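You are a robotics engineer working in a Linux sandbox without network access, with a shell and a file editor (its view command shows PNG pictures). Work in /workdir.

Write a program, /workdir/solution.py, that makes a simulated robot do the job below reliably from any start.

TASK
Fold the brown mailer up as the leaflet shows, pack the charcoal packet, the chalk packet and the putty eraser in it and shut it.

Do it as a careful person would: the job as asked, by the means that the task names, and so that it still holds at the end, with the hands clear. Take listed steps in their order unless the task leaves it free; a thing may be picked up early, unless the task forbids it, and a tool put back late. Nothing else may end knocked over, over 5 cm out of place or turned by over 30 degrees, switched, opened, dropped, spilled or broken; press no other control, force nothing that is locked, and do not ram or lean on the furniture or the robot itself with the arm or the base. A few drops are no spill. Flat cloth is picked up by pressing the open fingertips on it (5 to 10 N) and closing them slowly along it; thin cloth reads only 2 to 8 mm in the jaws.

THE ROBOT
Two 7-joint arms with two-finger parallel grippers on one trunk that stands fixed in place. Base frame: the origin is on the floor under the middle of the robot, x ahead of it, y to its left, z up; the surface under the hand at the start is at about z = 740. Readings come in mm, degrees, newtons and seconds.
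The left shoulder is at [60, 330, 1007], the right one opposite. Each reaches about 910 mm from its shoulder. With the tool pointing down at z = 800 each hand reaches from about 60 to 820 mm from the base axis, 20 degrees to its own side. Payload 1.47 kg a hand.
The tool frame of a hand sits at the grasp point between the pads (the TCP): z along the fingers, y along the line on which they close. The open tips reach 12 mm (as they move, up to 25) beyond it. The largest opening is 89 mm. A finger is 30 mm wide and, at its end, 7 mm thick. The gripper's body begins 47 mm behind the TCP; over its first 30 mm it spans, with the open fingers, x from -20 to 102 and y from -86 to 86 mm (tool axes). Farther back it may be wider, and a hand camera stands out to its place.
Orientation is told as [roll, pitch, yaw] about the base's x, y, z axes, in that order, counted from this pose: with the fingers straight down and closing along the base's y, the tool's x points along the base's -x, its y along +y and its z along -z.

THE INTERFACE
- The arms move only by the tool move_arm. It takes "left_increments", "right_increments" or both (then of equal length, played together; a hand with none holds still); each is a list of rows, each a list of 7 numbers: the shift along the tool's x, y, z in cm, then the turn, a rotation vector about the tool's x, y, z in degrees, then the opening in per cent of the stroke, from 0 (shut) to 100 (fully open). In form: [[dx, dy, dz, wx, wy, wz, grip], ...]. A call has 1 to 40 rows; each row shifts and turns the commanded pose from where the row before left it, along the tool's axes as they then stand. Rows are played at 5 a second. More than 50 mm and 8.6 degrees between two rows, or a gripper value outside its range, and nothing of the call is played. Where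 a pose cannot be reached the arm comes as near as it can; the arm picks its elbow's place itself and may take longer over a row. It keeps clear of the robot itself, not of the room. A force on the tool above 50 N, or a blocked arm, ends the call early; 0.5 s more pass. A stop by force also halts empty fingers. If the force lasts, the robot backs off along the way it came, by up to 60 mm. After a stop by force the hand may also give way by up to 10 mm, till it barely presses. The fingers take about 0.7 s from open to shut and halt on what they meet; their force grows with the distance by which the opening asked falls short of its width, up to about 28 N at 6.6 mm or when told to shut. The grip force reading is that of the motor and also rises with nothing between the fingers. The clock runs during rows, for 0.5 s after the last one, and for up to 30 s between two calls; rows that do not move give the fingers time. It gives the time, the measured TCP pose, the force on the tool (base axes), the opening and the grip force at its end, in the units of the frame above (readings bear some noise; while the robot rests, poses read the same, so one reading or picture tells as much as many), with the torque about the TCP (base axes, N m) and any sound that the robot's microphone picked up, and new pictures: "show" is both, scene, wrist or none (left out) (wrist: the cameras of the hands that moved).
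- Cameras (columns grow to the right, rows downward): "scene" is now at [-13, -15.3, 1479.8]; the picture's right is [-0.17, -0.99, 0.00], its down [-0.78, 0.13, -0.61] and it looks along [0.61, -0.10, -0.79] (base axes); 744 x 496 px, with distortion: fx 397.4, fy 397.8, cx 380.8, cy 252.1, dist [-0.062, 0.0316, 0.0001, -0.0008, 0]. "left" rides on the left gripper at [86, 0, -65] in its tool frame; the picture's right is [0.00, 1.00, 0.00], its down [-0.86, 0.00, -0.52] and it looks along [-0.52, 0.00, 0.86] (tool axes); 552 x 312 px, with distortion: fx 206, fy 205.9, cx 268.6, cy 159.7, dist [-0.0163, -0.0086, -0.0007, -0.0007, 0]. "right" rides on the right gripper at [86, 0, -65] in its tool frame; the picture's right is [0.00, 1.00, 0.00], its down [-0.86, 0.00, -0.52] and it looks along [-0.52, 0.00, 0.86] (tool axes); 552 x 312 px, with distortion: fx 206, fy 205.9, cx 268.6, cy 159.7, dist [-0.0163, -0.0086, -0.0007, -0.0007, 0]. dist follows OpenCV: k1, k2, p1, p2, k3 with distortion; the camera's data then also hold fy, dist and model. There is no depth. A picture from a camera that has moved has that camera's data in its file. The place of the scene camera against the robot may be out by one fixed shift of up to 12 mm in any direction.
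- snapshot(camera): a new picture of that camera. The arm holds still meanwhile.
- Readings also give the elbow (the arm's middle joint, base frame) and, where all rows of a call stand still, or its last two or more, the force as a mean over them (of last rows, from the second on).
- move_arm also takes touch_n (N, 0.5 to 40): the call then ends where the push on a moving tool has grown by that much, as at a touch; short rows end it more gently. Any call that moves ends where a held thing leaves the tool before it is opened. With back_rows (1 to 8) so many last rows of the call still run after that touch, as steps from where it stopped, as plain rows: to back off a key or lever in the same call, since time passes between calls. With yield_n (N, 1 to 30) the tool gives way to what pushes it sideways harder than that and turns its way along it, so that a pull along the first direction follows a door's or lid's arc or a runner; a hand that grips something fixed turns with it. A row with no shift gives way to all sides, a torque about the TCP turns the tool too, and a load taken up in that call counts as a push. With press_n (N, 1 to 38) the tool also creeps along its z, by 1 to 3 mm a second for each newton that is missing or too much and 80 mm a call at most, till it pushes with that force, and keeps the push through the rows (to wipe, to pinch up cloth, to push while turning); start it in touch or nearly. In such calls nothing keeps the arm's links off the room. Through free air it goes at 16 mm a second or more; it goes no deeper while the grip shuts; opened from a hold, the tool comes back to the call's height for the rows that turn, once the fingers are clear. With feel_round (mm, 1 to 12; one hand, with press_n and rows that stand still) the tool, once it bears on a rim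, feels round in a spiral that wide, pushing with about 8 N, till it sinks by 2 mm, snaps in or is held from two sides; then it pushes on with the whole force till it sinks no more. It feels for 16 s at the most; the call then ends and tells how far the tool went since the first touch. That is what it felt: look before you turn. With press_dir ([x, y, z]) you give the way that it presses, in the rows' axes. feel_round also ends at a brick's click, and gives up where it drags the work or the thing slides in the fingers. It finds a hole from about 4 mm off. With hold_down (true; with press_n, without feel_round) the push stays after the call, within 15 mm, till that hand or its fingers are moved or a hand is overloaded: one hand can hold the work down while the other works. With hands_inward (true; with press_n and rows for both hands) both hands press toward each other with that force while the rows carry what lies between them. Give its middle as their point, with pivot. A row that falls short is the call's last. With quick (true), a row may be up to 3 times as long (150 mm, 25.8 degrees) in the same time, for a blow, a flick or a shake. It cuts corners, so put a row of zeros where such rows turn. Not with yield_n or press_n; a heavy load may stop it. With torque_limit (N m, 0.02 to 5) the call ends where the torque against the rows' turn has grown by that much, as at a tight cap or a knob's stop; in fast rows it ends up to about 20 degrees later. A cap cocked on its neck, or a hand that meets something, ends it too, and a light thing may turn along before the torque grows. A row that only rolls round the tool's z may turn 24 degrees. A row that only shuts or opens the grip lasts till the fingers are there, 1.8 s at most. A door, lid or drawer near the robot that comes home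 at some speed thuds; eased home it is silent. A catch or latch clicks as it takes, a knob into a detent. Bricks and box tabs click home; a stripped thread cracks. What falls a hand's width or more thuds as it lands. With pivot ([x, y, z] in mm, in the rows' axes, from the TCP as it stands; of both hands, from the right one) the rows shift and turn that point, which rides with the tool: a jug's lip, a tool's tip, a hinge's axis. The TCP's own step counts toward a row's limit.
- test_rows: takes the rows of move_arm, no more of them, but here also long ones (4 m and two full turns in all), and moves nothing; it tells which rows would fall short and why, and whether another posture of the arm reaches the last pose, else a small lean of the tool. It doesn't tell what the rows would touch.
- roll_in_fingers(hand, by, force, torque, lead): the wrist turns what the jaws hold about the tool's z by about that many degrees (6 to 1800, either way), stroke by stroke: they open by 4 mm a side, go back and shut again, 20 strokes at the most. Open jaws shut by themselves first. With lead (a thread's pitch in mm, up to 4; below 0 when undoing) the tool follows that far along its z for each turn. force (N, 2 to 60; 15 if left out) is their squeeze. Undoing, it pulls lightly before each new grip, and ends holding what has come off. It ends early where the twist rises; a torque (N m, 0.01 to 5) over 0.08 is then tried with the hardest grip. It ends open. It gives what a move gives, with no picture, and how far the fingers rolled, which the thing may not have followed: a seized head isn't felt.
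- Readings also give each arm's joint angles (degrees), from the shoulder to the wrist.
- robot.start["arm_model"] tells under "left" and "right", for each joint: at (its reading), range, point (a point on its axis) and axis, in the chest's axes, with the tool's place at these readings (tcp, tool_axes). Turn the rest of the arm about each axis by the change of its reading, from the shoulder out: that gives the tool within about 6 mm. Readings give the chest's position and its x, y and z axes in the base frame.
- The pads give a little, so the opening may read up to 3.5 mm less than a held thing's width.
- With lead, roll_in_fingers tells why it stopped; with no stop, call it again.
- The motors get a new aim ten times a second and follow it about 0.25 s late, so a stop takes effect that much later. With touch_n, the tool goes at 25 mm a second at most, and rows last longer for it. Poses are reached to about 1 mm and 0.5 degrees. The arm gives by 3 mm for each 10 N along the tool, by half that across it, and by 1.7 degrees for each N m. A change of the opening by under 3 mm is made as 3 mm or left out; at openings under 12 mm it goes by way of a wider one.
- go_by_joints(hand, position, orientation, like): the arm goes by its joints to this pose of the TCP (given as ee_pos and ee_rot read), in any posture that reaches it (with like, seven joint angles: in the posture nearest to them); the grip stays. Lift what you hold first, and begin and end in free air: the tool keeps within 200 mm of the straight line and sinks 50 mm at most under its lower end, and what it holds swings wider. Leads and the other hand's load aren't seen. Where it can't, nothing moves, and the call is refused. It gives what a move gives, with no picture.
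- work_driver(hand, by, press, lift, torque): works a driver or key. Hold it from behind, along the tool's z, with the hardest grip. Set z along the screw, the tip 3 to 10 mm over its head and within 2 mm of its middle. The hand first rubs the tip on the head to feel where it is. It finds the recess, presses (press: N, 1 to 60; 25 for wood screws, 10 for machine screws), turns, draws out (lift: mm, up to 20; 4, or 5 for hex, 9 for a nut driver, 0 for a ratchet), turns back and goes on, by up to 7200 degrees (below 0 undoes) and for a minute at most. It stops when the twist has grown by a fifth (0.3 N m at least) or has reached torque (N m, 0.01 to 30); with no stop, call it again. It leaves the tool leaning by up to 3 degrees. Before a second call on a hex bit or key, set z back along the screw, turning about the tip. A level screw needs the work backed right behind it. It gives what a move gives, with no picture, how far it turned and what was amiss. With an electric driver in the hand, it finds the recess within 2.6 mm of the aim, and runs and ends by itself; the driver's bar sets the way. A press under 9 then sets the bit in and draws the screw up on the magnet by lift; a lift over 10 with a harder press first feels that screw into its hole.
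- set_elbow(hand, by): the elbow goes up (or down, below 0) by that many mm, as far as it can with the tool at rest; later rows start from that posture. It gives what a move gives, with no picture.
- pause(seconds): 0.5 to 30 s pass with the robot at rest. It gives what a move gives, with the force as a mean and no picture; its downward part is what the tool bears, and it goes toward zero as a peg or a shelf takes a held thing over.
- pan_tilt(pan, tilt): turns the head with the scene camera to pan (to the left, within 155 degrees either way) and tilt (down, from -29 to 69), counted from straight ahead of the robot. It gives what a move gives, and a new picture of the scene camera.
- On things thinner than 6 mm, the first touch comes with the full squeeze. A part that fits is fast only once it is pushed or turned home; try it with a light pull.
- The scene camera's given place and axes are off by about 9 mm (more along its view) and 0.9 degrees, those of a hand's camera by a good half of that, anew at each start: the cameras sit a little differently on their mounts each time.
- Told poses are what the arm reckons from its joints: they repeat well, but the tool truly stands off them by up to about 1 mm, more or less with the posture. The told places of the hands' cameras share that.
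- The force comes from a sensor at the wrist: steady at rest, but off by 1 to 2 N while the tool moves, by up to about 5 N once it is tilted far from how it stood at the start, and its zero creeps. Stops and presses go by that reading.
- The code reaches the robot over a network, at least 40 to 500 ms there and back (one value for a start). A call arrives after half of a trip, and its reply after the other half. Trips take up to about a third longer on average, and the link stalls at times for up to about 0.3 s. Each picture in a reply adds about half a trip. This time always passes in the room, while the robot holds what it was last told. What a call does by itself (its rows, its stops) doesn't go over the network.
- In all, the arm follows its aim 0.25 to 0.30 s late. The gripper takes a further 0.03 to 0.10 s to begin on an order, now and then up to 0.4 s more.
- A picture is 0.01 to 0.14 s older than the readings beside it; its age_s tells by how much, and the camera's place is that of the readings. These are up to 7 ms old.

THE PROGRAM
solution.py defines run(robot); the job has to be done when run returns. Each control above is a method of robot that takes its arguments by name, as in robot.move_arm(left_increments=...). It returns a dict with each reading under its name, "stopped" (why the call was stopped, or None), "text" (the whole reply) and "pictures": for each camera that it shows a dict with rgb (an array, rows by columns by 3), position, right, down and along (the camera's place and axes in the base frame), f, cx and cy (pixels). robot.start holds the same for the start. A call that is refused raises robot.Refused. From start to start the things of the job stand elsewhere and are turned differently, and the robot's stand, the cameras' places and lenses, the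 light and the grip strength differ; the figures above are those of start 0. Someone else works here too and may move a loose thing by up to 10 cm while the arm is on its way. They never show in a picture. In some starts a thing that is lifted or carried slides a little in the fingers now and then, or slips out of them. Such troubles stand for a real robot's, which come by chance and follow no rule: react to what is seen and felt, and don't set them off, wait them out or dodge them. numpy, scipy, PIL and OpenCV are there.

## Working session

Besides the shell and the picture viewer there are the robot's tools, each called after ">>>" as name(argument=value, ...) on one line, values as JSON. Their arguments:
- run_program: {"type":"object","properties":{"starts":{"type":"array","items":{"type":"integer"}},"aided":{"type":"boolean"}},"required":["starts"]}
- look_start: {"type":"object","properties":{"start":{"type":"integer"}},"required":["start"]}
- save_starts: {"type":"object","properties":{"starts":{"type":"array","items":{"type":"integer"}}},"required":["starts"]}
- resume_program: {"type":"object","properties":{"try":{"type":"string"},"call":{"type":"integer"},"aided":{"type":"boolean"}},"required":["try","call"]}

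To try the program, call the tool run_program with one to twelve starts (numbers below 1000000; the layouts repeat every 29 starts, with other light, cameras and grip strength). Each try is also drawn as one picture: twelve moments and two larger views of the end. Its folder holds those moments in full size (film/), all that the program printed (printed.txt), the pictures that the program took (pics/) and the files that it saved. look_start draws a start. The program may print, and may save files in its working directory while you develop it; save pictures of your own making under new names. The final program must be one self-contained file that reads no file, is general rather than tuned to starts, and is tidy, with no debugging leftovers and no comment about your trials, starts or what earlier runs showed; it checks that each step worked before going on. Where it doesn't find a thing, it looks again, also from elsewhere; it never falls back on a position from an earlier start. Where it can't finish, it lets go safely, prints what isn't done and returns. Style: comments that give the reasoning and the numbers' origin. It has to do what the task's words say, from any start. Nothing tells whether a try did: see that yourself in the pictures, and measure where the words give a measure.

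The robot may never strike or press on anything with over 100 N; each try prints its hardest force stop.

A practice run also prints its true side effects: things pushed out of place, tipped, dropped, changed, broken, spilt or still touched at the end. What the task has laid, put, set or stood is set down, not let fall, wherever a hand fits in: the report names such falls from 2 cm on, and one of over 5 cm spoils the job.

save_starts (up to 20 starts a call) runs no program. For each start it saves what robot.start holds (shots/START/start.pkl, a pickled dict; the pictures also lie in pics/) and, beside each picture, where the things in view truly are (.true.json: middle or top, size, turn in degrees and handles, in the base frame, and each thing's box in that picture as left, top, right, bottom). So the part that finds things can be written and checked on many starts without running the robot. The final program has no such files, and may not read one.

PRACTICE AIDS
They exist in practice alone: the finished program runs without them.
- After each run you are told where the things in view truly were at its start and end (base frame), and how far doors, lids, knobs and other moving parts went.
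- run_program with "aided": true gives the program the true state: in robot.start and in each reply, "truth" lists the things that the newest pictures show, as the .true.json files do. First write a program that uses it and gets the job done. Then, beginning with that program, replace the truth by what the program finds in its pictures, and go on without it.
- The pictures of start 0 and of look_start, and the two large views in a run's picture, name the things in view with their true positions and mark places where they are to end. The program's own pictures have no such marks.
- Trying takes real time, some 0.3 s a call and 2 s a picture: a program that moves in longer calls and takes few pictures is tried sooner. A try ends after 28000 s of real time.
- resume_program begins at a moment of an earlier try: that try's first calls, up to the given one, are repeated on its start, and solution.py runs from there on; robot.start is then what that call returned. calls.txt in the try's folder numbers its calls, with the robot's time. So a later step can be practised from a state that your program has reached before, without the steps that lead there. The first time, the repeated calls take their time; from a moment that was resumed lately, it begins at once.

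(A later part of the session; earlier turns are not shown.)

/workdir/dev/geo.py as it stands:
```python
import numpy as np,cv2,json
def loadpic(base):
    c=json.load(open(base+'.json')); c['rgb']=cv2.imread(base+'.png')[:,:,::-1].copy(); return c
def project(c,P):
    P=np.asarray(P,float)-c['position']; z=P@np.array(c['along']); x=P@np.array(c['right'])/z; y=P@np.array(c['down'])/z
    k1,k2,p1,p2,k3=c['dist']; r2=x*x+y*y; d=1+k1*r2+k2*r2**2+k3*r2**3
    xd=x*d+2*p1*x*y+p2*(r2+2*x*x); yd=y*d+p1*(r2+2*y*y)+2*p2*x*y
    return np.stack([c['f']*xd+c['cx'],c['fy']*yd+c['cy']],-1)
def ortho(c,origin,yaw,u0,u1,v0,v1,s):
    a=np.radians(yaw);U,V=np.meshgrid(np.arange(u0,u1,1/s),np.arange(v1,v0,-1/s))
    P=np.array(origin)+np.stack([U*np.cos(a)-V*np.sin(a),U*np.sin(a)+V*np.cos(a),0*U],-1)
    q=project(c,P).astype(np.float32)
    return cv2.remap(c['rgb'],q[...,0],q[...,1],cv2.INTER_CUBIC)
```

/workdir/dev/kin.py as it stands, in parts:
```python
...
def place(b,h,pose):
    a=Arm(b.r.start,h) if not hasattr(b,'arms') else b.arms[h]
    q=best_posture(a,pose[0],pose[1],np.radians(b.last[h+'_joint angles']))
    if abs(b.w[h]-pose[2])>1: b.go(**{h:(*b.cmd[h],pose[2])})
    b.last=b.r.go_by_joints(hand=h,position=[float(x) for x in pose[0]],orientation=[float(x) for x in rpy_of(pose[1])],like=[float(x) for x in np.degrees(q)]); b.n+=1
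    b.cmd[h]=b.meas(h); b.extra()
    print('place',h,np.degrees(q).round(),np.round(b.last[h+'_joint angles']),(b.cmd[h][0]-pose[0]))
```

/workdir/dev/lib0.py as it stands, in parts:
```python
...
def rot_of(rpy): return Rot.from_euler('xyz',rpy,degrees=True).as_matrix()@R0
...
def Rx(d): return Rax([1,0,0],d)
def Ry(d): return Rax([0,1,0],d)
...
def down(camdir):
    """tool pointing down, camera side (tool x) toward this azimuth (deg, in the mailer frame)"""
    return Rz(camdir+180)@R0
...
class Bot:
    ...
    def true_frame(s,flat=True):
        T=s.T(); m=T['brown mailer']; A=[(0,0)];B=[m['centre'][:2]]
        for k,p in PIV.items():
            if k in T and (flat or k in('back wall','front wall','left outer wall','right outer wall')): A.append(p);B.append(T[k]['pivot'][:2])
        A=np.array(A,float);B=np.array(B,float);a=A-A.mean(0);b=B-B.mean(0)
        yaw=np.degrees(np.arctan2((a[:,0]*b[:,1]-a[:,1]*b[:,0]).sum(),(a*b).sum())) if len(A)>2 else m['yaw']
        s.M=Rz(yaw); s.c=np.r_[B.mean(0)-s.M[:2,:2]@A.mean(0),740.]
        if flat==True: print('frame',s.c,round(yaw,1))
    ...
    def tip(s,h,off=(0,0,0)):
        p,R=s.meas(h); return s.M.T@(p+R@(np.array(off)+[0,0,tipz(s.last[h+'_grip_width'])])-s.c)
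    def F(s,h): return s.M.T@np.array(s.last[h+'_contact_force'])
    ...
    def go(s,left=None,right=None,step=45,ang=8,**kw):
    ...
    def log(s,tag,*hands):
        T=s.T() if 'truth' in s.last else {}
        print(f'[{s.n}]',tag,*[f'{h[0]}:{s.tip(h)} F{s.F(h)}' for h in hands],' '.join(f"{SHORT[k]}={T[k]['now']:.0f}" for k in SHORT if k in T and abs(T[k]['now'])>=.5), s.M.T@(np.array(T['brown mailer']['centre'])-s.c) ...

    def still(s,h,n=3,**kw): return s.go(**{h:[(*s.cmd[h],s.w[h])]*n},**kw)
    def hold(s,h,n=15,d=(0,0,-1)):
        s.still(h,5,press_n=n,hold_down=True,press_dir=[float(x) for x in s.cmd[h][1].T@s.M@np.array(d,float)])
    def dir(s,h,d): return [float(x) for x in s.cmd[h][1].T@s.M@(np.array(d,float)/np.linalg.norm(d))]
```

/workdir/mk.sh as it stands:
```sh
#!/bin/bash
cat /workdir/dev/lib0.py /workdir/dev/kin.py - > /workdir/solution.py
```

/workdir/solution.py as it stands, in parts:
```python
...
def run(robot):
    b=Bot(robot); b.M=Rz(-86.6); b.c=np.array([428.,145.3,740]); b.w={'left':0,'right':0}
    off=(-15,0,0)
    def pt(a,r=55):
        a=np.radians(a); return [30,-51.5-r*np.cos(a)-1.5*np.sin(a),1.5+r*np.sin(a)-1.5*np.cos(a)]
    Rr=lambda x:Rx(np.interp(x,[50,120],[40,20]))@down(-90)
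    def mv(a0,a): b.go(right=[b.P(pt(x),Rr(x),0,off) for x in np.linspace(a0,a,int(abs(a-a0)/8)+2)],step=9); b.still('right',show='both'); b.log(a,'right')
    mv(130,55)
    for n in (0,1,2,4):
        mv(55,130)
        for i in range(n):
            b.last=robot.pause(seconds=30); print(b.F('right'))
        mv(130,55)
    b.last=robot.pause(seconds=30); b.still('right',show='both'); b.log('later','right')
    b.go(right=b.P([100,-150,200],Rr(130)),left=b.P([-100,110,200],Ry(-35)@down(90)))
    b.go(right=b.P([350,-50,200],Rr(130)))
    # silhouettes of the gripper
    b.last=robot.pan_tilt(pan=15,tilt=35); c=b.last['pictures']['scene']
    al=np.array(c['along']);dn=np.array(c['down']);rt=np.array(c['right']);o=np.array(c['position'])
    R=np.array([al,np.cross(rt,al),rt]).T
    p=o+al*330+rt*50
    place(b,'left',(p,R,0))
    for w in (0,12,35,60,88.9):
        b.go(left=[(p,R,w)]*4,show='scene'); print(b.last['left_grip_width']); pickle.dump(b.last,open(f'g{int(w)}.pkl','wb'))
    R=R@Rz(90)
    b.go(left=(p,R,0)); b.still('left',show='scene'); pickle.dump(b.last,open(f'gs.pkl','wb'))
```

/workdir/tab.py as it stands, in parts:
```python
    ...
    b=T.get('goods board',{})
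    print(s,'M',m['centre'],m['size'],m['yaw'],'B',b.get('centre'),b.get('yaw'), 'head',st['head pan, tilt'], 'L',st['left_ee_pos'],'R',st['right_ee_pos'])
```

```bash
cd /workdir
ls runs/018_start27; cat > /tmp/sil.py <<'E'
import pickle,sys,numpy as np,cv2
sys.path.insert(0,'dev')
from geo import project
exec(open('dev/lib0.py').read())
ims=[]
for n in ['g0','g35','g88','gs']:
    d=pickle.load(open(f'runs/018_start27/{n}.pkl','rb')); c=d['pictures']['scene']
    p=np.array(d['left_ee_pos']);R=rot_of(d['left_ee_rot'])
    s=2.6
    if n=='gs': A,Z=np.meshgrid(np.arange(-70,130,1/s),np.arange(-170,40,1/s)); P=p+np.stack([A,0*A,Z],-1)@R.T; a0=-70
    else: A,Z=np.meshgrid(np.arange(-100,100,1/s),np.arange(-170,40,1/s)); P=p+np.stack([0*A-10,A,Z],-1)@R.T; a0=-100
    q=project(c,P).astype(np.float32); im=cv2.remap(c['rgb'][:,:,::-1].copy(),q[...,0],q[...,1],cv2.INTER_CUBIC)
    im=(255*(im/255.)**.6).astype(np.uint8)
    for a in range(-100,130,20):
        cv2.line(im,(int((a-a0)*s),0),(int((a-a0)*s),8),(0,0,255)); cv2.putText(im,str(a),(int((a-a0)*s)-8,20),0,.35,(0,0,255))
        for z in range(-160,40,20): cv2.circle(im,(int((a-a0)*s),int((z+170)*s)),1,(0,0,255),-1)
    for z in range(-160,40,20): cv2.putText(im,str(z),(0,int((z+170)*s)+3),0,.35,(0,0,255))
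    ims.append(im[:546,:520])
cv2.imwrite('v.png',np.vstack([np.hstack(ims[:2]),np.hstack(ims[2:])]))
E
python3 /tmp/sil.py
```

```text
calls.txt
film
film.png
g0.pkl
g12.pkl
g35.pkl
g60.pkl
g88.pkl
gs.pkl
pics
printed.txt
solution.py
```

View /workdir/v.png

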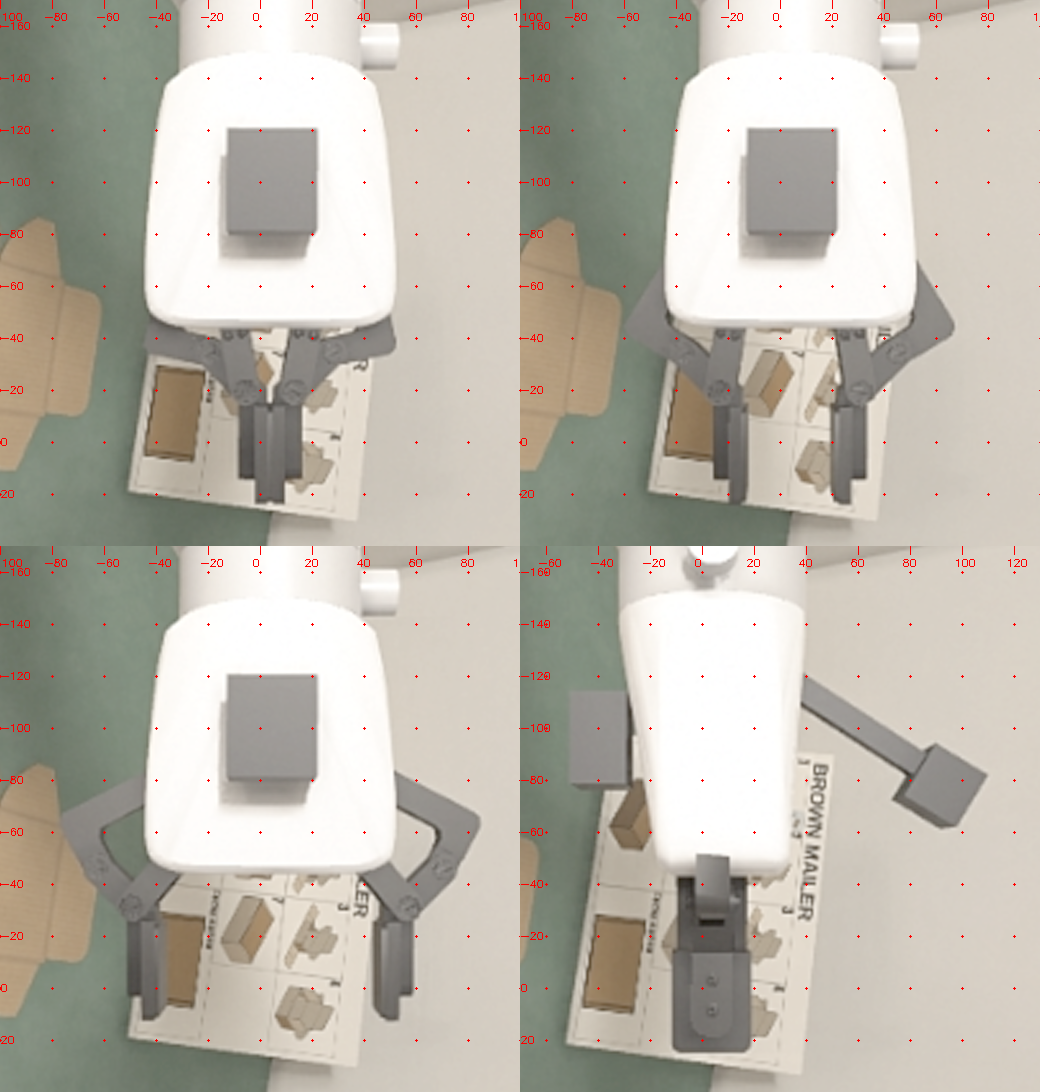

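```bash
cd /workdir
python3 - <<'E'
import json
for cam in ('scene','left'):
  d=json.load(open(f'/workdir/shots/27/pics/000_{cam}.true.json'))
  for t in d['things']:
    if cam=='scene' and t['name'] not in('brown mailer','brown mailer left back ear','brown mailer left lid wing'): continue
    print({k:v for k,v in t.items() if k not in('box','box_px')})
E
python3 - <<'E'
import sys;sys.path.insert(0,'/workdir/dev')
from geo import *
c=loadpic('/workdir/shots/27/pics/000_left')
im=ortho(c,[488.7,147.2,743],-90.1,-270,270,-150,310,2)[:,:,::-1].copy()
for u in range(-260,261,20):
  for v in range(-140,301,20): cv2.circle(im,(int((u+270)*2),int((310-v)*2)),1,(0,0,255) if u%100 or v%100 else (255,0,0),-1)
cv2.imwrite('/workdir/v.png',im)
E
```

```text
{'name': 'brown mailer', 'centre': [489.0, 147.0, 741.0], 'size': [186.0, 103.0, 3.0], 'yaw': -90.0, 'tilt': 0, 'foot_top_z': [740.0, 743.0]}
{'name': 'brown mailer left back ear', 'centre': [575.0, 260.0, 741.0], 'handles': [[572.0, 277.0, 741.0]], 'moves': 'turns', 'axis': [1.0, 0.0, 0.0], 'pivot': [578.0, 237.0, 741.0], 'now': 0.0, 'shut_open': [90.0, 0.0]}
{'name': 'brown mailer left lid wing', 'centre': [662.0, 256.0, 741.0], 'handles': [[671.0, 285.0, 741.0]], 'moves': 'turns', 'axis': [1.0, 0.0, 0.0], 'pivot': [662.0, 229.0, 741.0], 'now': 0.0, 'shut_open': [90.0, 0.0]}
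{'name': 'brown mailer', 'centre': [489.0, 147.0, 741.0], 'size': [186.0, 103.0, 3.0], 'yaw': -90.0, 'tilt': 0, 'foot_top_z': [740.0, 743.0]}
{'name': 'charcoal packet', 'centre': [591.0, -275.0, 757.0], 'size': [135.0, 42.0, 16.0], 'yaw': -101.0, 'tilt': 0, 'foot_top_z': [749.0, 765.0]}
{'name': 'brown mailer inside', 'top': [493.0, 147.0, 743.0], 'size': [142.0, 76.0], 'yaw': -90.0}
{'name': 'chalk packet', 'centre': [507.0, -254.0, 757.0], 'size': [85.0, 50.0, 16.0], 'yaw': -104.0, 'tilt': 0, 'foot_top_z': [749.0, 765.0]}
{'name': 'putty eraser', 'centre': [428.0, -234.0, 757.0], 'size': [52.0, 38.0, 16.0], 'yaw': -107.0, 'tilt': 0, 'foot_top_z': [749.0, 765.0]}
{'name': 'brown mailer back wall', 'centre': [577.0, 147.0, 741.0], 'moves': 'turns', 'axis': [0.0, -1.0, 0.0], 'pivot': [540.0, 147.0, 741.0], 'now': -0.0, 'shut_open': [90.0, 0.0]}
{'name': 'brown mailer left back ear', 'centre': [575.0, 260.0, 741.0], 'handles': [[572.0, 277.0, 741.0]], 'moves': 'turns', 'axis': [1.0, 0.0, 0.0], 'pivot': [578.0, 237.0, 741.0], 'now': 0.0, 'shut_open': [90.0, 0.0]}
{'name': 'brown mailer left outer wall', 'centre': [489.0, 277.0, 741.0], 'moves': 'turns', 'axis': [1.0, 0.0, 0.0], 'pivot': [489.0, 241.0, 741.0], 'now': -0.0, 'shut_open': [90.0, 0.0]}
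{'name': 'brown mailer lid', 'centre': [663.0, 147.0, 741.0], 'moves': 'turns', 'axis': [0.0, -1.0, 0.0], 'pivot': [613.0, 147.0, 741.0], 'now': -0.0, 'shut_open': [90.0, 0.0]}
{'name': 'brown mailer left lid wing', 'centre': [662.0, 256.0, 741.0], 'handles': [[671.0, 285.0, 741.0]], 'moves': 'turns', 'axis': [1.0, 0.0, 0.0], 'pivot': [662.0, 229.0, 741.0], 'now': 0.0, 'shut_open': [90.0, 0.0]}
{'name': 'brown mailer left wall top', 'centre': [489.0, 317.0, 741.0], 'moves': 'turns', 'axis': [1.0, 0.0, 0.0], 'pivot': [489.0, 314.0, 741.0], 'now': 0.0, 'shut_open': [90.0, 0.0]}
{'name': 'brown mailer front wall', 'centre': [401.0, 147.0, 741.0], 'moves': 'turns', 'axis': [0.0, 1.0, 0.0], 'pivot': [437.0, 147.0, 741.0], 'now': -0.0, 'shut_open': [90.0, 0.0]}
{'name': 'brown mailer right back ear', 'centre': [575.0, 35.0, 741.0], 'handles': [[571.0, 18.0, 741.0]], 'moves': 'turns', 'axis': [-1.0, 0.0, 0.0], 'pivot': [577.0, 57.0, 741.0], 'now': 0.0, 'shut_open': [90.0, 0.0]}
{'name': 'brown mailer left front ear', 'centre': [402.0, 260.0, 741.0], 'handles': [[406.0, 277.0, 741.0]], 'moves': 'turns', 'axis': [1.0, 0.0, 0.0], 'pivot': [400.0, 237.0, 741.0], 'now': -0.0, 'shut_open': [90.0, 0.0]}
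{'name': 'brown mailer right outer wall', 'centre': [488.0, 17.0, 741.0], 'moves': 'turns', 'axis': [-1.0, 0.0, 0.0], 'pivot': [489.0, 54.0, 741.0], 'now': -0.0, 'shut_open': [90.0, 0.0]}
{'name': 'brown mailer left inner wall', 'centre': [489.0, 356.0, 741.0], 'handles': [[489.0, 385.0, 741.0]], 'moves': 'turns', 'axis': [1.0, 0.0, 0.0], 'pivot': [489.0, 320.0, 741.0], 'now': 0.0, 'shut_open': [90.0, 0.0]}
```

View /workdir/v.png

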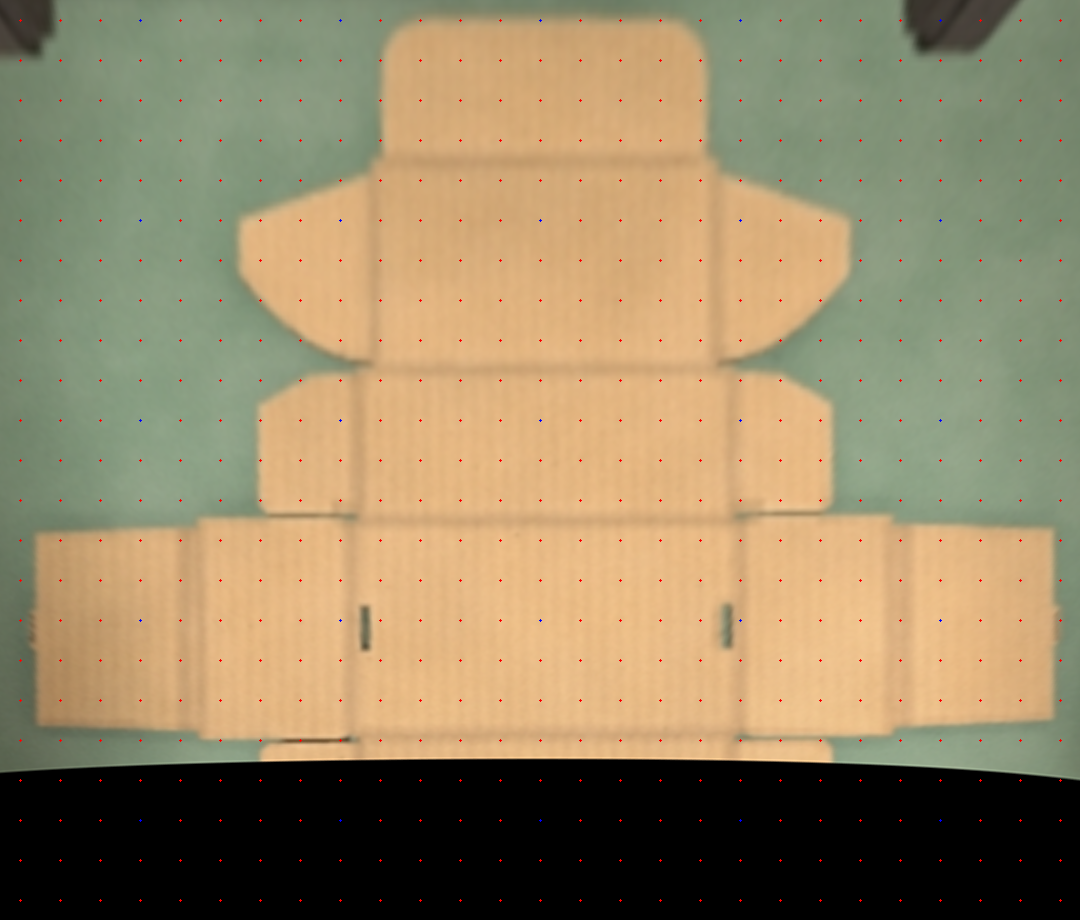

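```bash
cd /workdir; python3 - <<'E'
import json,cv2,numpy as np
L=[]
for s in range(29):
    T={t['name']:t for t in json.load(open(f'shots/{s}/pics/000_scene.true.json'))['things']}
    for cam in('left','right'):
        for t in json.load(open(f'shots/{s}/pics/000_{cam}.true.json'))['things']: T.setdefault(t['name'],t)
    m=T.get('brown mailer'); L.append((s,m['centre'][:2],m['yaw']))
print(L)
near=sorted(L,key=lambda x:x[1][0])[:3]+[L[20]]
print(near)
a=[cv2.resize(cv2.imread(f'shots/{s}/pics/000_scene.png'),None,fx=.85,fy=.85) for s,_,_ in near]
cv2.imwrite('v.png',np.vstack([np.hstack(a[:2]),np.hstack(a[2:])]))
E
```

```text
[(0, [448.0, 146.0], -114.0), (1, [404.0, 183.0], -67.0), (2, [452.0, 164.0], -75.0), (3, [498.0, 285.0], -61.0), (4, [362.0, 104.0], -87.0), (5, [346.0, 113.0], -64.0), (6, [393.0, 208.0], -116.0), (7, [299.0, 194.0], -82.0), (8, [349.0, 205.0], -59.0), (9, [319.0, 148.0], -80.0), (10, [463.0, 54.0], -63.0), (11, [302.0, 156.0], -81.0), (12, [378.0, 192.0], -107.0), (13, [516.0, 257.0], -101.0), (14, [368.0, 105.0], -100.0), (15, [439.0, 296.0], -55.0), (16, [440.0, 212.0], -86.0), (17, [324.0, 181.0], -110.0), (18, [382.0, 70.0], -107.0), (19, [357.0, 189.0], -72.0), (20, [491.0, 218.0], -146.0), (21, [482.0, 220.0], -105.0), (22, [462.0, 188.0], -93.0), (23, [370.0, 294.0], -114.0), (24, [396.0, 29.0], -105.0), (25, [437.0, 282.0], -56.0), (26, [328.0, 266.0], -90.0), (27, [489.0, 147.0], -90.0), (28, [435.0, 245.0], -113.0)]
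[(7, [299.0, 194.0], -82.0), (11, [302.0, 156.0], -81.0), (9, [319.0, 148.0], -80.0), (20, [491.0, 218.0], -146.0)]
```

View /workdir/v.png

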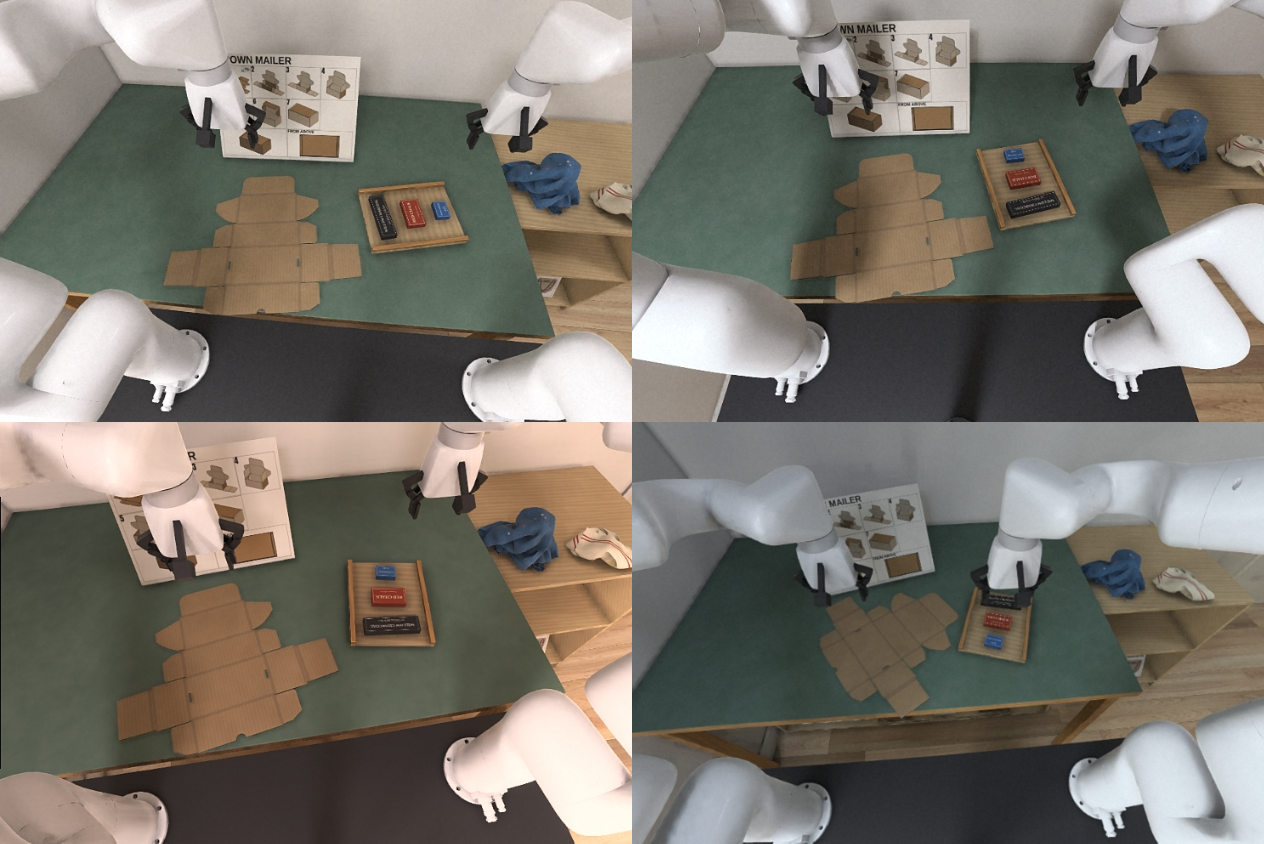

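```bash
cd /workdir; python3 - <<'E'
import sys;sys.path.insert(0,'/workdir/dev')
from geo import *
out=[]
for s in (7,11,9,17,26,5,27,20):
    c=loadpic(f'/workdir/shots/{s}/pics/000_scene')
    im=ortho(c,[0,0,740],-90,-450,450,0,360,.7)[:,:,::-1].copy()
    im=(255*(im/255.)**.7).astype(np.uint8)
    for x in range(0,361,50):
        cv2.line(im,(0,int((360-x)*.7)),(12,int((360-x)*.7)),(0,0,255)); cv2.putText(im,str(x),(14,int((360-x)*.7)+4),0,.35,(0,0,255))
        for y in range(-400,401,100): cv2.circle(im,(int((450-y)*.7),int((360-x)*.7)),1,(0,0,255),-1)
    cv2.putText(im,str(s),(300,20),0,.7,(0,255,255),2)
    out.append(im)
cv2.imwrite('v.png',np.vstack([np.hstack(out[i:i+2]) for i in range(0,8,2)]))
E
```

```text
(no output)
```

View /workdir/v.png

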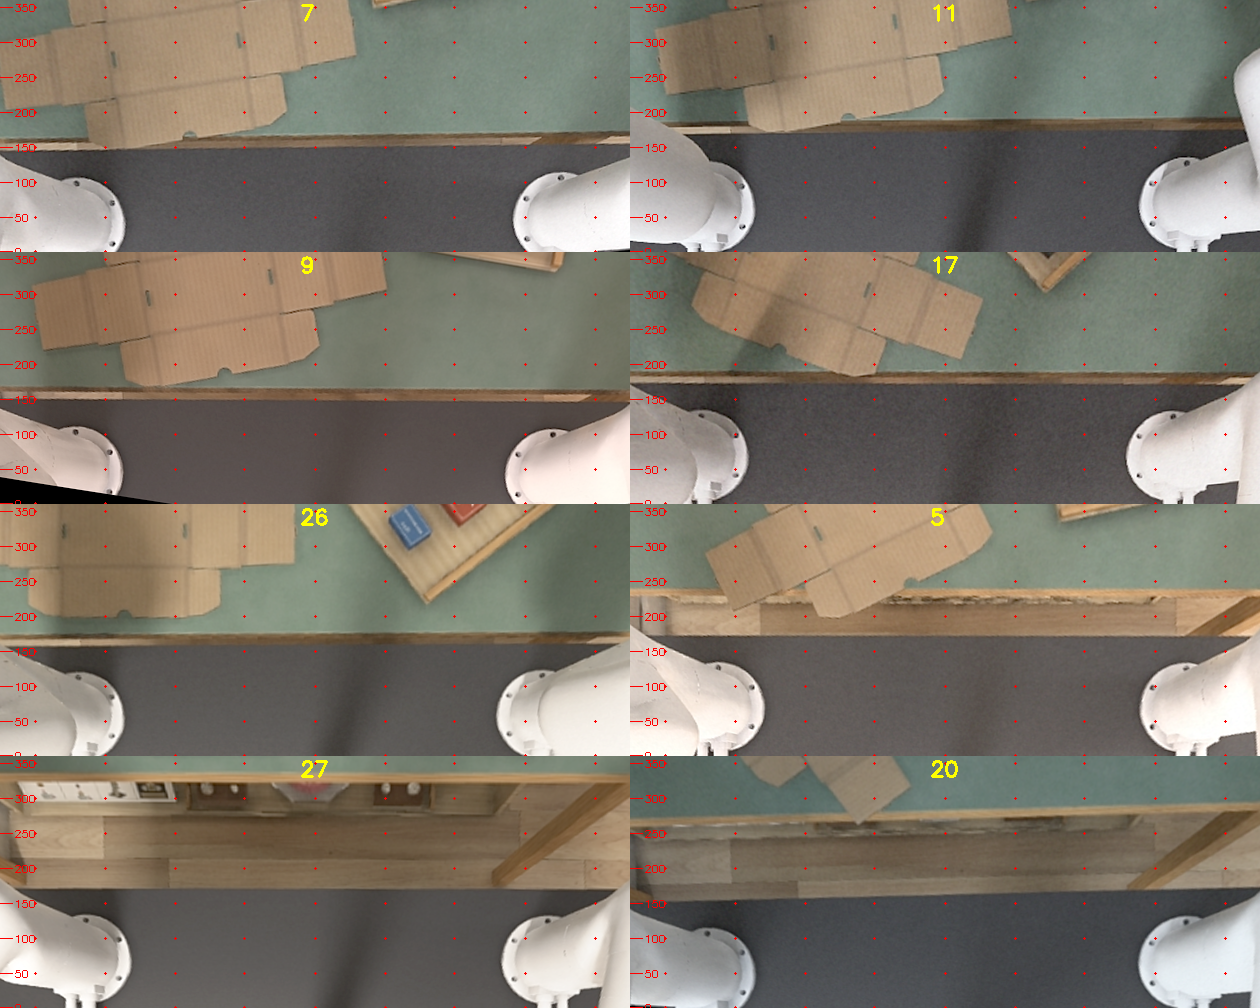

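```bash
cd /workdir
for r in 005 008 010 012 014 015; do echo "== $r"; sed -n '/^def run/,$p' runs/${r}_*/solution.py | cut -c1-170 | head -16; done
```

```text
== 005
def run(robot):
    b=Bot(robot); b.true_frame()
    RL=Ry(-25)@down(180); RR=Ry(0)@down(-90)
    b.go(left=b.P([-60,0,150],RL),right=b.P([150,-140,200],RR))
    b.go(left=b.P([-60,0,20],RL))
    b.go(left=b.P([-60,0,0],RL),touch_n=4,step=3); b.log('touch','left')
    b.go(left=(*b.cmd['left'],0)); b.log('zero row','left')
    t=b.tip('left')
    b.go(left=b.P(t-[0,0,2],RL)); b.log('down2','left')
    b.go(left=(*b.cmd['left'],0)); b.log('zero row','left')
    b.go(left=(*b.cmd['left'],0)); b.log('zero row','left')
    b.go(right=[b.P([60,-145,120],RR),b.P([60,-145,10],RR)],show='both'); b.log('above','left','right')
    b.go(right=b.P([60,-145,-5],RR),touch_n=2,step=2); b.log('touch','left','right')
    z=b.tip('right')[2]+0.7
    b.go(right=b.P([60,-145,z],RR)); b.log('up','left','right')
    b.go(right=b.P([60,-130,z],RR),touch_n=3,step=1.5,show='wrist'); b.log('edge','left','right')
== 008
def run(robot):
    b=Bot(robot); b.true_frame()
    RL=Rx(-25)@down(90); RR=Ry(0)@down(-90)
    place(b,'left',b.P([-70,30,200],RL,88)); place(b,'right',b.P([150,-140,200],RR))
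    b.go(left=b.P([0,40,8+15*.42],RL,88))
    b.hold('left',20); b.log('hold','left')
    b.go(right=[b.P([30,-150,120],RR),b.P([30,-150,10],RR)],show='both'); b.log('above','left','right')
    b.go(right=b.P([30,-150,-5],RR),touch_n=2,step=2); b.log('touch','left','right')
    z=b.tip('right')[2]+0.5
    b.go(right=b.P([30,-141,z],RR)); b.log('up','left','right')
    b.still('right',5,press_n=7,press_dir=b.dir('right',[0,1,0]),show='wrist'); b.log('edge','left','right')
    for k in range(4):
        t=b.tip('right')
        b.go(right=b.P(t+[0,0,6],RR),step=1.5,press_n=7,press_dir=b.dir('right',[0,1,0]),show='wrist'); b.log('lift','left','right')
        if b.T().get('front wall',{}).get('now',0)>12: break
    for v in [-120,-105,-90]:
== 010
def run(robot):
    b=Bot(robot); b.true_frame()
    RL=Rx(-35)@down(90); RR=Rx(6)@down(0)
    place(b,'left',b.P([-70,30,200],RL,88)); place(b,'right',b.P([170,-100,200],RR,88))
    b.go(left=b.P([-35,-35,6+15*.57],RL,88))
    b.hold('left',25); b.log('hold','left')
    off=(0,44*np.sign(RR[1,1])*-1,0)
    P=lambda t,R=RR:b.P(t,R,88,off)
    U=75
    b.go(right=[P([U,-135,120]),P([U,-135,10])])
    b.go(right=P([U,-135,-5]),touch_n=2,step=2); print(b.tip('right',off))
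    z=b.tip('right',off)[2]+0.3
    b.go(right=P([U,-126,z]))
    b.still('right',5,press_n=6,press_dir=b.dir('right',[0,1,0]),show='wrist'); b.log('edge','left','right'); print(b.tip('right',off))
    for k in range(5):
        t=b.tip('right',off)
== 012
def run(robot):
    b=Bot(robot); b.true_frame()
    RL=Rx(-35)@down(90); RR=down(0)
    place(b,'left',b.P([-70,30,200],RL,88)); place(b,'right',b.P([170,-100,200],RR))
    b.go(left=b.P([-35,-35,6+15*.57],RL,88))
    b.hold('left',30); b.log('hold','left')
    def trial(tag,R,w,off,N,rot,U=60,amax=15):
        P=lambda t,R=R:b.P(t,R,w,off)
        b.go(right=[P([U,-129,50]),P([U,-129,5])],show='wrist'); b.true_frame(2)
        b.still('right',6,press_n=3,press_dir=b.dir('right',[0,0,-1])); t0=b.tip('right',off); F0=b.F('right')
        b.still('right',10,press_n=N,press_dir=b.dir('right',[0,1,0])); t=b.tip('right',off); F1=b.F('right')
        H=np.array([U,-51.5,1.5])
        print(tag,t0,F0,t,F1)
        for a in (3,6,10,15):
            d=Rx(-a)@(t-H); cur=b.tip('right',off)
            b.go(right=P([U,cur[1]+.3,H[2]+d[2]],Rx(-a*rot)@R),step=1.5,press_n=N,press_dir=b.dir('right',[0,1,0]),show='wrist')
== 014
def run(robot):
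    b=Bot(robot); b.true_frame()
    RL=Ry(-40)@down(180); RR=down(90)
    place(b,'left',b.P([-30,0,200],RL,70)); place(b,'right',b.P([260,20,200],RR))
    b.go(left=b.P([65,0,6+15*.64],RL,70))
    b.hold('left',20); b.log('hold','left')
    R=Ry(-8)@down(90); s=-np.sign(R[0,1]); off=(0,7*s,0); N=4; V=26
    P=lambda t,R=R:b.P(t,R,0,off)
    b.go(right=[P([251,V,50]),P([251,V,5])],show='wrist'); b.true_frame(2)
    b.still('right',6,press_n=2,press_dir=b.dir('right',[0,0,-1])); t0=b.tip('right',off); F0=b.F('right')
    b.still('right',10,press_n=N,press_dir=b.dir('right',[-1,0,0])); t=b.tip('right',off); F1=b.F('right')
    print(t0,F0,t,F1); a0=0; H=np.array([115,V,1.5])
    for a in (3,6,10,15,20,25,30,35,40):
        d=Ry(-a)@(t-H); d0=Ry(-a0)@(t-H); cur=b.tip('right',off); a0=a
        b.go(right=P([cur[0]+d[0]-d0[0],V,H[2]+d[2]],Ry(-a)@R),step=2,press_n=N,press_dir=b.dir('right',Ry(-a)@[-1,0,0]),show='both')
        b.log(a,'right')
== 015
def run(robot):
    b=Bot(robot); b.true_frame()
    R=down(0)
    place(b,'left',b.P([-160,70,150],R)); place(b,'right',b.P([160,70,150],R))
    b.go(left=b.P([-160,66,0.5],R),right=b.P([160,66,0.5],R))
    b.go(left=b.P([-160,0,0.5],R),right=b.P([160,0,0.5],R),step=5)
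    b.go(left=b.P([-160,10,150],R),right=b.P([200,10,150],R),show='both'); b.log('pushed'); b.true_frame()
    RL=Ry(-50)@down(0)
    place(b,'left',b.P([-60,10,150],RL,30))
    b.go(left=b.P([-20,10,6+15*.77],RL,30)); b.hold('left',20); b.log('hold','left')
    RR=Rx(35)@down(0); s=np.sign(down(0)[1,1]); off=(0,7*s,0)
    place(b,'right',b.P([50,-140,120],RR))
    b.go(right=[b.P([40,-140,10],RR,0,off),b.P([40,-135,-9],RR,0,off),b.P([40,-117,-9],RR,0,off),b.P([40,-117,8],RR,0,off)],step=10,show='both'); b.log('under','right')
    for a in [25,45,70,95,115]:
        r=lambda a:np.interp(a,[10,50],[66,60])
        pt=lambda a:[40,-51.5-r(a)*np.cos(np.radians(a))-1.5*np.sin(np.radians(a)),1.5+r(a)*np.sin(np.radians(a))]
```

```bash
cd /workdir; for r in 010 011 012 013 014; do echo "== $r"; grep -v '^place\|^frame' runs/${r}_*/printed.txt | cut -c1-150 | head -24; done; sed -n '/^    def trial/,$p' runs/012_*/solution.py | tail -8;  sed -n '/^def run/,$p' runs/013_*/solution.py | tail -6
```

```text
== 010
[4] hold l:[-34.9 -35.5  11. ] F[-5.3 -8.  25. ]  [0.2 0.3 1. ]
   > stopped in row 7 (right hand): the force on the tool changed
[  75.  -135.3   -0.1]
[8] edge l:[-34.7 -35.3  10.9] F[-3.7 -7.6 24.1] r:[ 74.  -75.9   6.8] F[ 0.8 -2.4  4.3]  [0.2 0.3 1. ]
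[  74.1 -119.7    2.3]
[9] lift l:[-34.6 -35.2  10.9] F[-3.7 -7.6 24.1] r:[ 75.  -66.3  13.8] F[0.1 0.1 0.2]  [0.2 0.3 1. ]
[  74.7 -110.     9. ]
[10] lift l:[-34.6 -35.2  10.9] F[-4.  -8.  24.8] r:[ 75.1 -53.4  22.1] F[ 0.1 -0.1  0.2]  [0.2 0.3 1. ]
[ 75.2 -97.1  17.3]
[11] lift l:[-34.6 -35.2  10.9] F[-3.8 -7.9 24.7] r:[ 75.1 -41.1  29.5] F[ 0.  -0.2  0.3]  [0.2 0.3 1. ]
[ 75.3 -84.9  25. ]
[12] lift l:[-34.6 -35.1  10.9] F[-3.8 -8.  24.5] r:[ 74.3 -28.3  38.2] F[-0.1 -0.1  0.4]  [0.2 0.3 1. ]
[ 74.5 -72.1  33.7]
[13] lift l:[-34.5 -35.1  10.9] F[-3.9 -7.6 24.1] r:[ 75.5 -15.5  47. ] F[ 0.1 -0.1  0.2]  [0.2 0.3 1. ]
[ 75.3 -59.2  42.2]
[14] free l:[-34.5 -35.1  10.9] F[-3.8 -7.9 24.6] r:[ 74.4 -40.3  46.8] F[-0.1 -0.   0.2]  [0.2 0.3 1. ]
== 011
[5] hold l:[-34.1 -35.9  11.1] F[-3.6 -7.5 24.6]  [0.2 0.3 1. ]
side0 rot z 0.6 [-0.1 -0.   0.1] [  59.4 -121.3    1.4] [ 1.3 -3.4  0.1] -> [  59.  -108.9   19. ] [-0.1 -0.   0. ] 1.0
     rest 1.0
side-5 z 1.1 [ 0.  -0.1  0.2] [  59.7 -120.2    0.7] [ 0.4 -3.5  0.2] -> [  60.3 -112.3   20.3] [0. 0. 0.] 0.0
     rest 0.0
side-10 z 1.1 [ 0.1  0.1 -0.3] [  59.6 -118.8    1.2] [ 2.2 -6.9  2.1] -> [ 59.6 -94.5  20.3] [-0.1  0.1 -0.1] 0.3
     rest 0.3
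side-10 rot z 0.8 [-0.   0.1  0. ] [  60.4 -117.2    0.4] [ 0.5 -4.7  0.3] -> [  60.  -101.8   18.8] [ 0.1  0.1 -0.2] 0.3
     rest 0.3
back z 1.5 [0.4 0.4 0.2] [  60.  -117.6    1.9] [-0.1  0.1  0.2] -> [ 59.9 -98.   20. ] [-0.1 -0.1  0.1] 0.3
     rest 0.3
back+10 z 1.7 [ 0.1 -0.1  0.4] [  60.  -117.5    1.3] [ 0.  -0.2  0.3] -> [ 60.1 -98.   20.4] [ 0.  -0.3  0.3] 0.3
     rest 0.3
pad2.5 z 0.2 [-0.1 -0.2  0.2] [  74.2 -117.3    1. ] [-0.1 -0.2  0.2] -> [ 74.9 -98.1  18.7] [ 0.  -0.1  0.1] 0.3
     rest 0.3
pad2.5 z 1.1 [ 0.  -0.2  0.2] [  75.7 -120.8    1.2] [ 0.  -0.2  0.2] -> [  75.3 -107.5   19.8] [0.  0.  0.1] 0.3
     rest 0.3
[58] drag r:[ 157.8 -166.2   -8.6] F[-3.2 -2.7  4.1]  [-0.8  7.3  1. ]
[59] drag r:[ 167.6 -166.3   -8.6] F[-3.4 -2.8  4.8]  [-0.8  7.3  1. ]
OFF right 3.8 0.7
[63] drag r:[130.9   1.3   1.9] F[-2.2  0.2  4.2]  [-0.8  7.3  1. ]
[64] drag r:[140.8   1.3   1.9] F[-2.6 -0.3  4.2]  [-0.8  7.3  1. ]
OFF right 3.9 0.3
== 012
[5] hold l:[-34.7 -34.8  11. ] F[-4.5 -9.1 29.6]  [0.2 0.3 1. ]
back [  60.1 -129.3   -0.9] [ 0.5 -0.8  1.9] [  60.2 -124.1   -0.9] [ 0.9 -4.9  4.3]
     3 [  60.9 -122.8    1.1] [ 0.7 -2.6 -0.5] 1.6
     6 [  60.8 -121.3    5. ] [ 2.4 -4.6 -0.8] 4.5
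     10 [  58.  -107.6   14.1] [-0.1 -0.   0.1] 0.5
     rest 0.5
back-8 [  59.8 -131.1   -1.4] [ 0.8 -0.9  2.7] [  59.  -124.4   -1.2] [ 2.1 -6.6  4.7]
     3 [  59.8 -123.2    0.4] [-0.8 -3.2 -0.6] 1.9
     6 [  60.6 -121.3    6. ] [-0.2 -4.3 -1.2] 5.8
     10 [  60.5 -119.9   10.5] [ 0.7 -4.6 -1.8] 9.2
     15 [  59.4 -111.9   21. ] [-0.2 -0.1  0. ] 0.1
     rest 0.1
back+5 [  58.3 -132.7   -0. ] [ 0.9 -0.3  4.2] [  57.5 -123.5    0.2] [-0.1 -2.8  4.7]
     3 [  59.5 -119.5    2.4] [-1.1 -1.1  2.3] 0.0
     rest 0.0
pad2.5 [  76.4 -128.8   -0.8] [ 0.5 -0.2  3.6] [  75.7 -124.4   -0.8] [ 0.9 -4.6  4.4]
     3 [  75.8 -124.5   -0.3] [ 0.2 -5.  -0.1] 0.3
OFF right 3.9 0.4
     rest 0.4
== 013
[5] hold l:[-23.9 -38.6  12.1] F[-5.9 -8.9 29.3]  [0.2 0.3 1. ]
back-10 [  49.9 -128.7   -1.5] [ 0.7 -1.5  3.5] [  49.1 -121.9   -1.6] [  3.7 -12.3   9.2]
     5 [  50.4 -111.2    3.2] [-0.1  0.1  0. ] 0.0 perp -0.0
     rest 0.0
OFF right 43.2 8.0
   > right hand out of reach, approached as far as the arm can: row 2 (row 2: the arm would meet the robot's body; short by 1.0 mm and 7.0 degrees)
[13] 45 r:[  49.8 -120.7    4.9] F[ 0.2 -1.5  2.8]  [0. 0. 1.]
OFF right 21.2 14.8
   > right hand out of reach, approached as far as the arm can: row 10 (row 10: the arm would meet the robot's body; short by 7.0 mm and 5.0 degrees)
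[15] free r:[  50.5 -106.3   24.7] F[ 0.5 -0.4  0.8]  [0. 0. 1.]
OFF right 45.4 15.2
   > right hand out of reach, approached as far as the arm can: row 1 (row 1: the arm would meet the robot's body; short by 5.0 mm and 4.0 degrees)
[17] 70 r:[  50.5 -106.3   24.7] F[ 0.6 -0.5  0.9]  [0. 0. 1.]
OFF right 21.5 15.0
   > right hand out of reach, approached as far as the arm can: row 15 (row 15: the arm would meet the robot's body; short by 7.0 mm and 5.0 degrees)
[19] free r:[  50.3 -106.9   24.7] F[ 0.7 -0.5  0.7]  [0. 0. 1.]
OFF right 67.6 14.9
   > right hand out of reach, approached as far as the arm can: row 1 (row 1: the arm would meet the robot's body; short by 5.0 mm and 4.0 degrees)
[21] 95 r:[  50.3 -106.9   24.7] F[ 0.5 -0.4  0.8]  [0. 0. 1.]
OFF right 21.7 15.1
   > right hand out of reach, approached as far as the arm can: row 23 (row 23: the arm would meet the robot's body; short by 7.0 mm and 5.0 degrees)
[23] free r:[  50.1 -107.2   25.1] F[ 0.6 -0.4  0.8]  [0. 0. 1.]
OFF right 79.4 14.9
   > right hand out of reach, approached as far as the arm can: row 1 (row 1: the arm would meet the robot's body; short by 5.0 mm and 4.0 degrees)
== 014
[6] hold l:[66.2 -0.3 12. ] F[-2.  -3.7 20. ]  [0.2 0.3 1. ]
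[250.8  27.1   0.2] [-0.1  0.2  0.5] [244.   27.4   0.3] [ 3.6 -0.2  1. ]
[10] 3 r:[251.   27.1   8. ] F[3.4 1.5 0.3] RO=1 RT=1 RI=1 [0.3 0.3 1. ]
[11] 6 r:[250.1  26.2  15.9] F[3.1 1.8 0.1] RO=2 RT=3 RI=3 [0.3 0.3 1. ]
[12] 10 r:[244.5  25.2  25.1] F[-0.2  0.3  0.2] RT=0 RI=1 [0.3 0.3 1. ]
[13] rest RT=0 RI=1 [0.3 0.3 1. ]
[16] 45 r:[142.   25.5  39. ] F[ 0.6 -0.3 -0.2]  [0.3 0.3 1. ]
[18] free r:[153.5  25.3  21.5] F[ 0.7 -0.4  0.1]  [0.3 0.3 1. ]
[20] 70 r:[122.   25.2  55.4] F[ 0.4 -0.2 -0.1]  [0.3 0.3 1. ]
[22] free r:[153.4  25.8  20.8] F[ 0.6 -0.5 -0.1]  [0.3 0.3 1. ]
[24] 95 r:[95.3 25.6 59. ] F[ 0.2 -0.2  0. ]  [0.3 0.3 1. ]
[26] free r:[153.   25.9  20.7] F[ 0.6 -0.4  0.1]  [0.3 0.3 1. ]
[28] 110 r:[79.  25.4 55.4] F[ 0.5 -0.2  0.1]  [0.3 0.3 1. ]
[30] free r:[153.5  25.4  21. ] F[ 0.5 -0.3  0.2]  [0.3 0.3 1. ]
[31] later r:[153.4  25.4  21. ] F[ 0.6 -0.4  0.1]  [0.3 0.3 1. ]
            f=b.T()['front wall']['now']; print('    ',a,b.tip('right',off),b.F('right'),f)
            if f<a/3: break
        b.go(right=P(b.tip('right',off)+[0,-15,10]),show='wrist'); print('     rest',b.T()['front wall']['now'])
    s=np.sign(down(0)[1,1])
    trial('back',down(0),0,(0,7*s,0),5,0)
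    trial('back-8',Rx(-8)@down(0),0,(0,7*s,0),6,0)
    trial('back+5',Rx(5)@down(0),0,(0,7*s,0),6,0)
    trial('pad2.5',Rx(2.5)@down(0),88,(0,-44*s,0),5,0,75)
    for a in [45,70,95,110]:
        pt=lambda a:[50,-51.5-58*np.cos(np.radians(a))-1.5*np.sin(np.radians(a)),1.5+58*np.sin(np.radians(a))]
        Rr=lambda x:Rx(max(35,80-x))@down(0)
        b.go(right=[b.P(pt(x),Rr(x),0,off) for x in np.arange(15,a+1,5)],step=7); b.still('right',show='both'); b.log(a,'right')
        b.go(right=[b.P(pt(x),Rr(x),0,off) for x in np.arange(a,14,-5)],step=8); b.still('right',show='both'); b.log('free','right')
    b.last=robot.pause(seconds=20); b.still('right',show='both'); b.log('later','right')
```

```bash
cd /workdir; ./mk.sh <<'E'
def run(robot):
    b=Bot(robot); b.true_frame()
    RL=Ry(-50)@down(0)
    place(b,'left',b.P([-40,15,150],RL,0))
    b.go(left=b.P([0,15,7+15*.77],RL,0)); b.hold('left',7); b.still('left',8,press_n=7,hold_down=True,press_dir=b.dir('left',[0,0,-1])); b.log('hold','left')
    R=Rx(4)@down(0); s=np.sign(down(0)[1,1]); off=(0,-44.4*s,0); U=28
    P=lambda t,R=R:b.P(t,R,88.9,off)
    place(b,'right',P([U+30,-135,120]))
    b.go(right=[P([U,-133,60]),P([U,-133,6])])
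    b.go(right=P([U,-133,-4]),touch_n=1.5,step=1.5); t=b.tip('right',off); print(t,b.F('right'))
    z=t[2]
    b.go(right=P([U,-133,z])); b.still('right'); print(b.tip('right',off),b.F('right'))
    way=[P([U,-120,z]),P([U,-100,z+25]),P([U,-85,z+38])]
    b.go(right=way,step=4); b.still('right',show='both'); b.log('up','left'); print(b.tip('right',off),b.F('right'))
E
```

```text
(no output)
```

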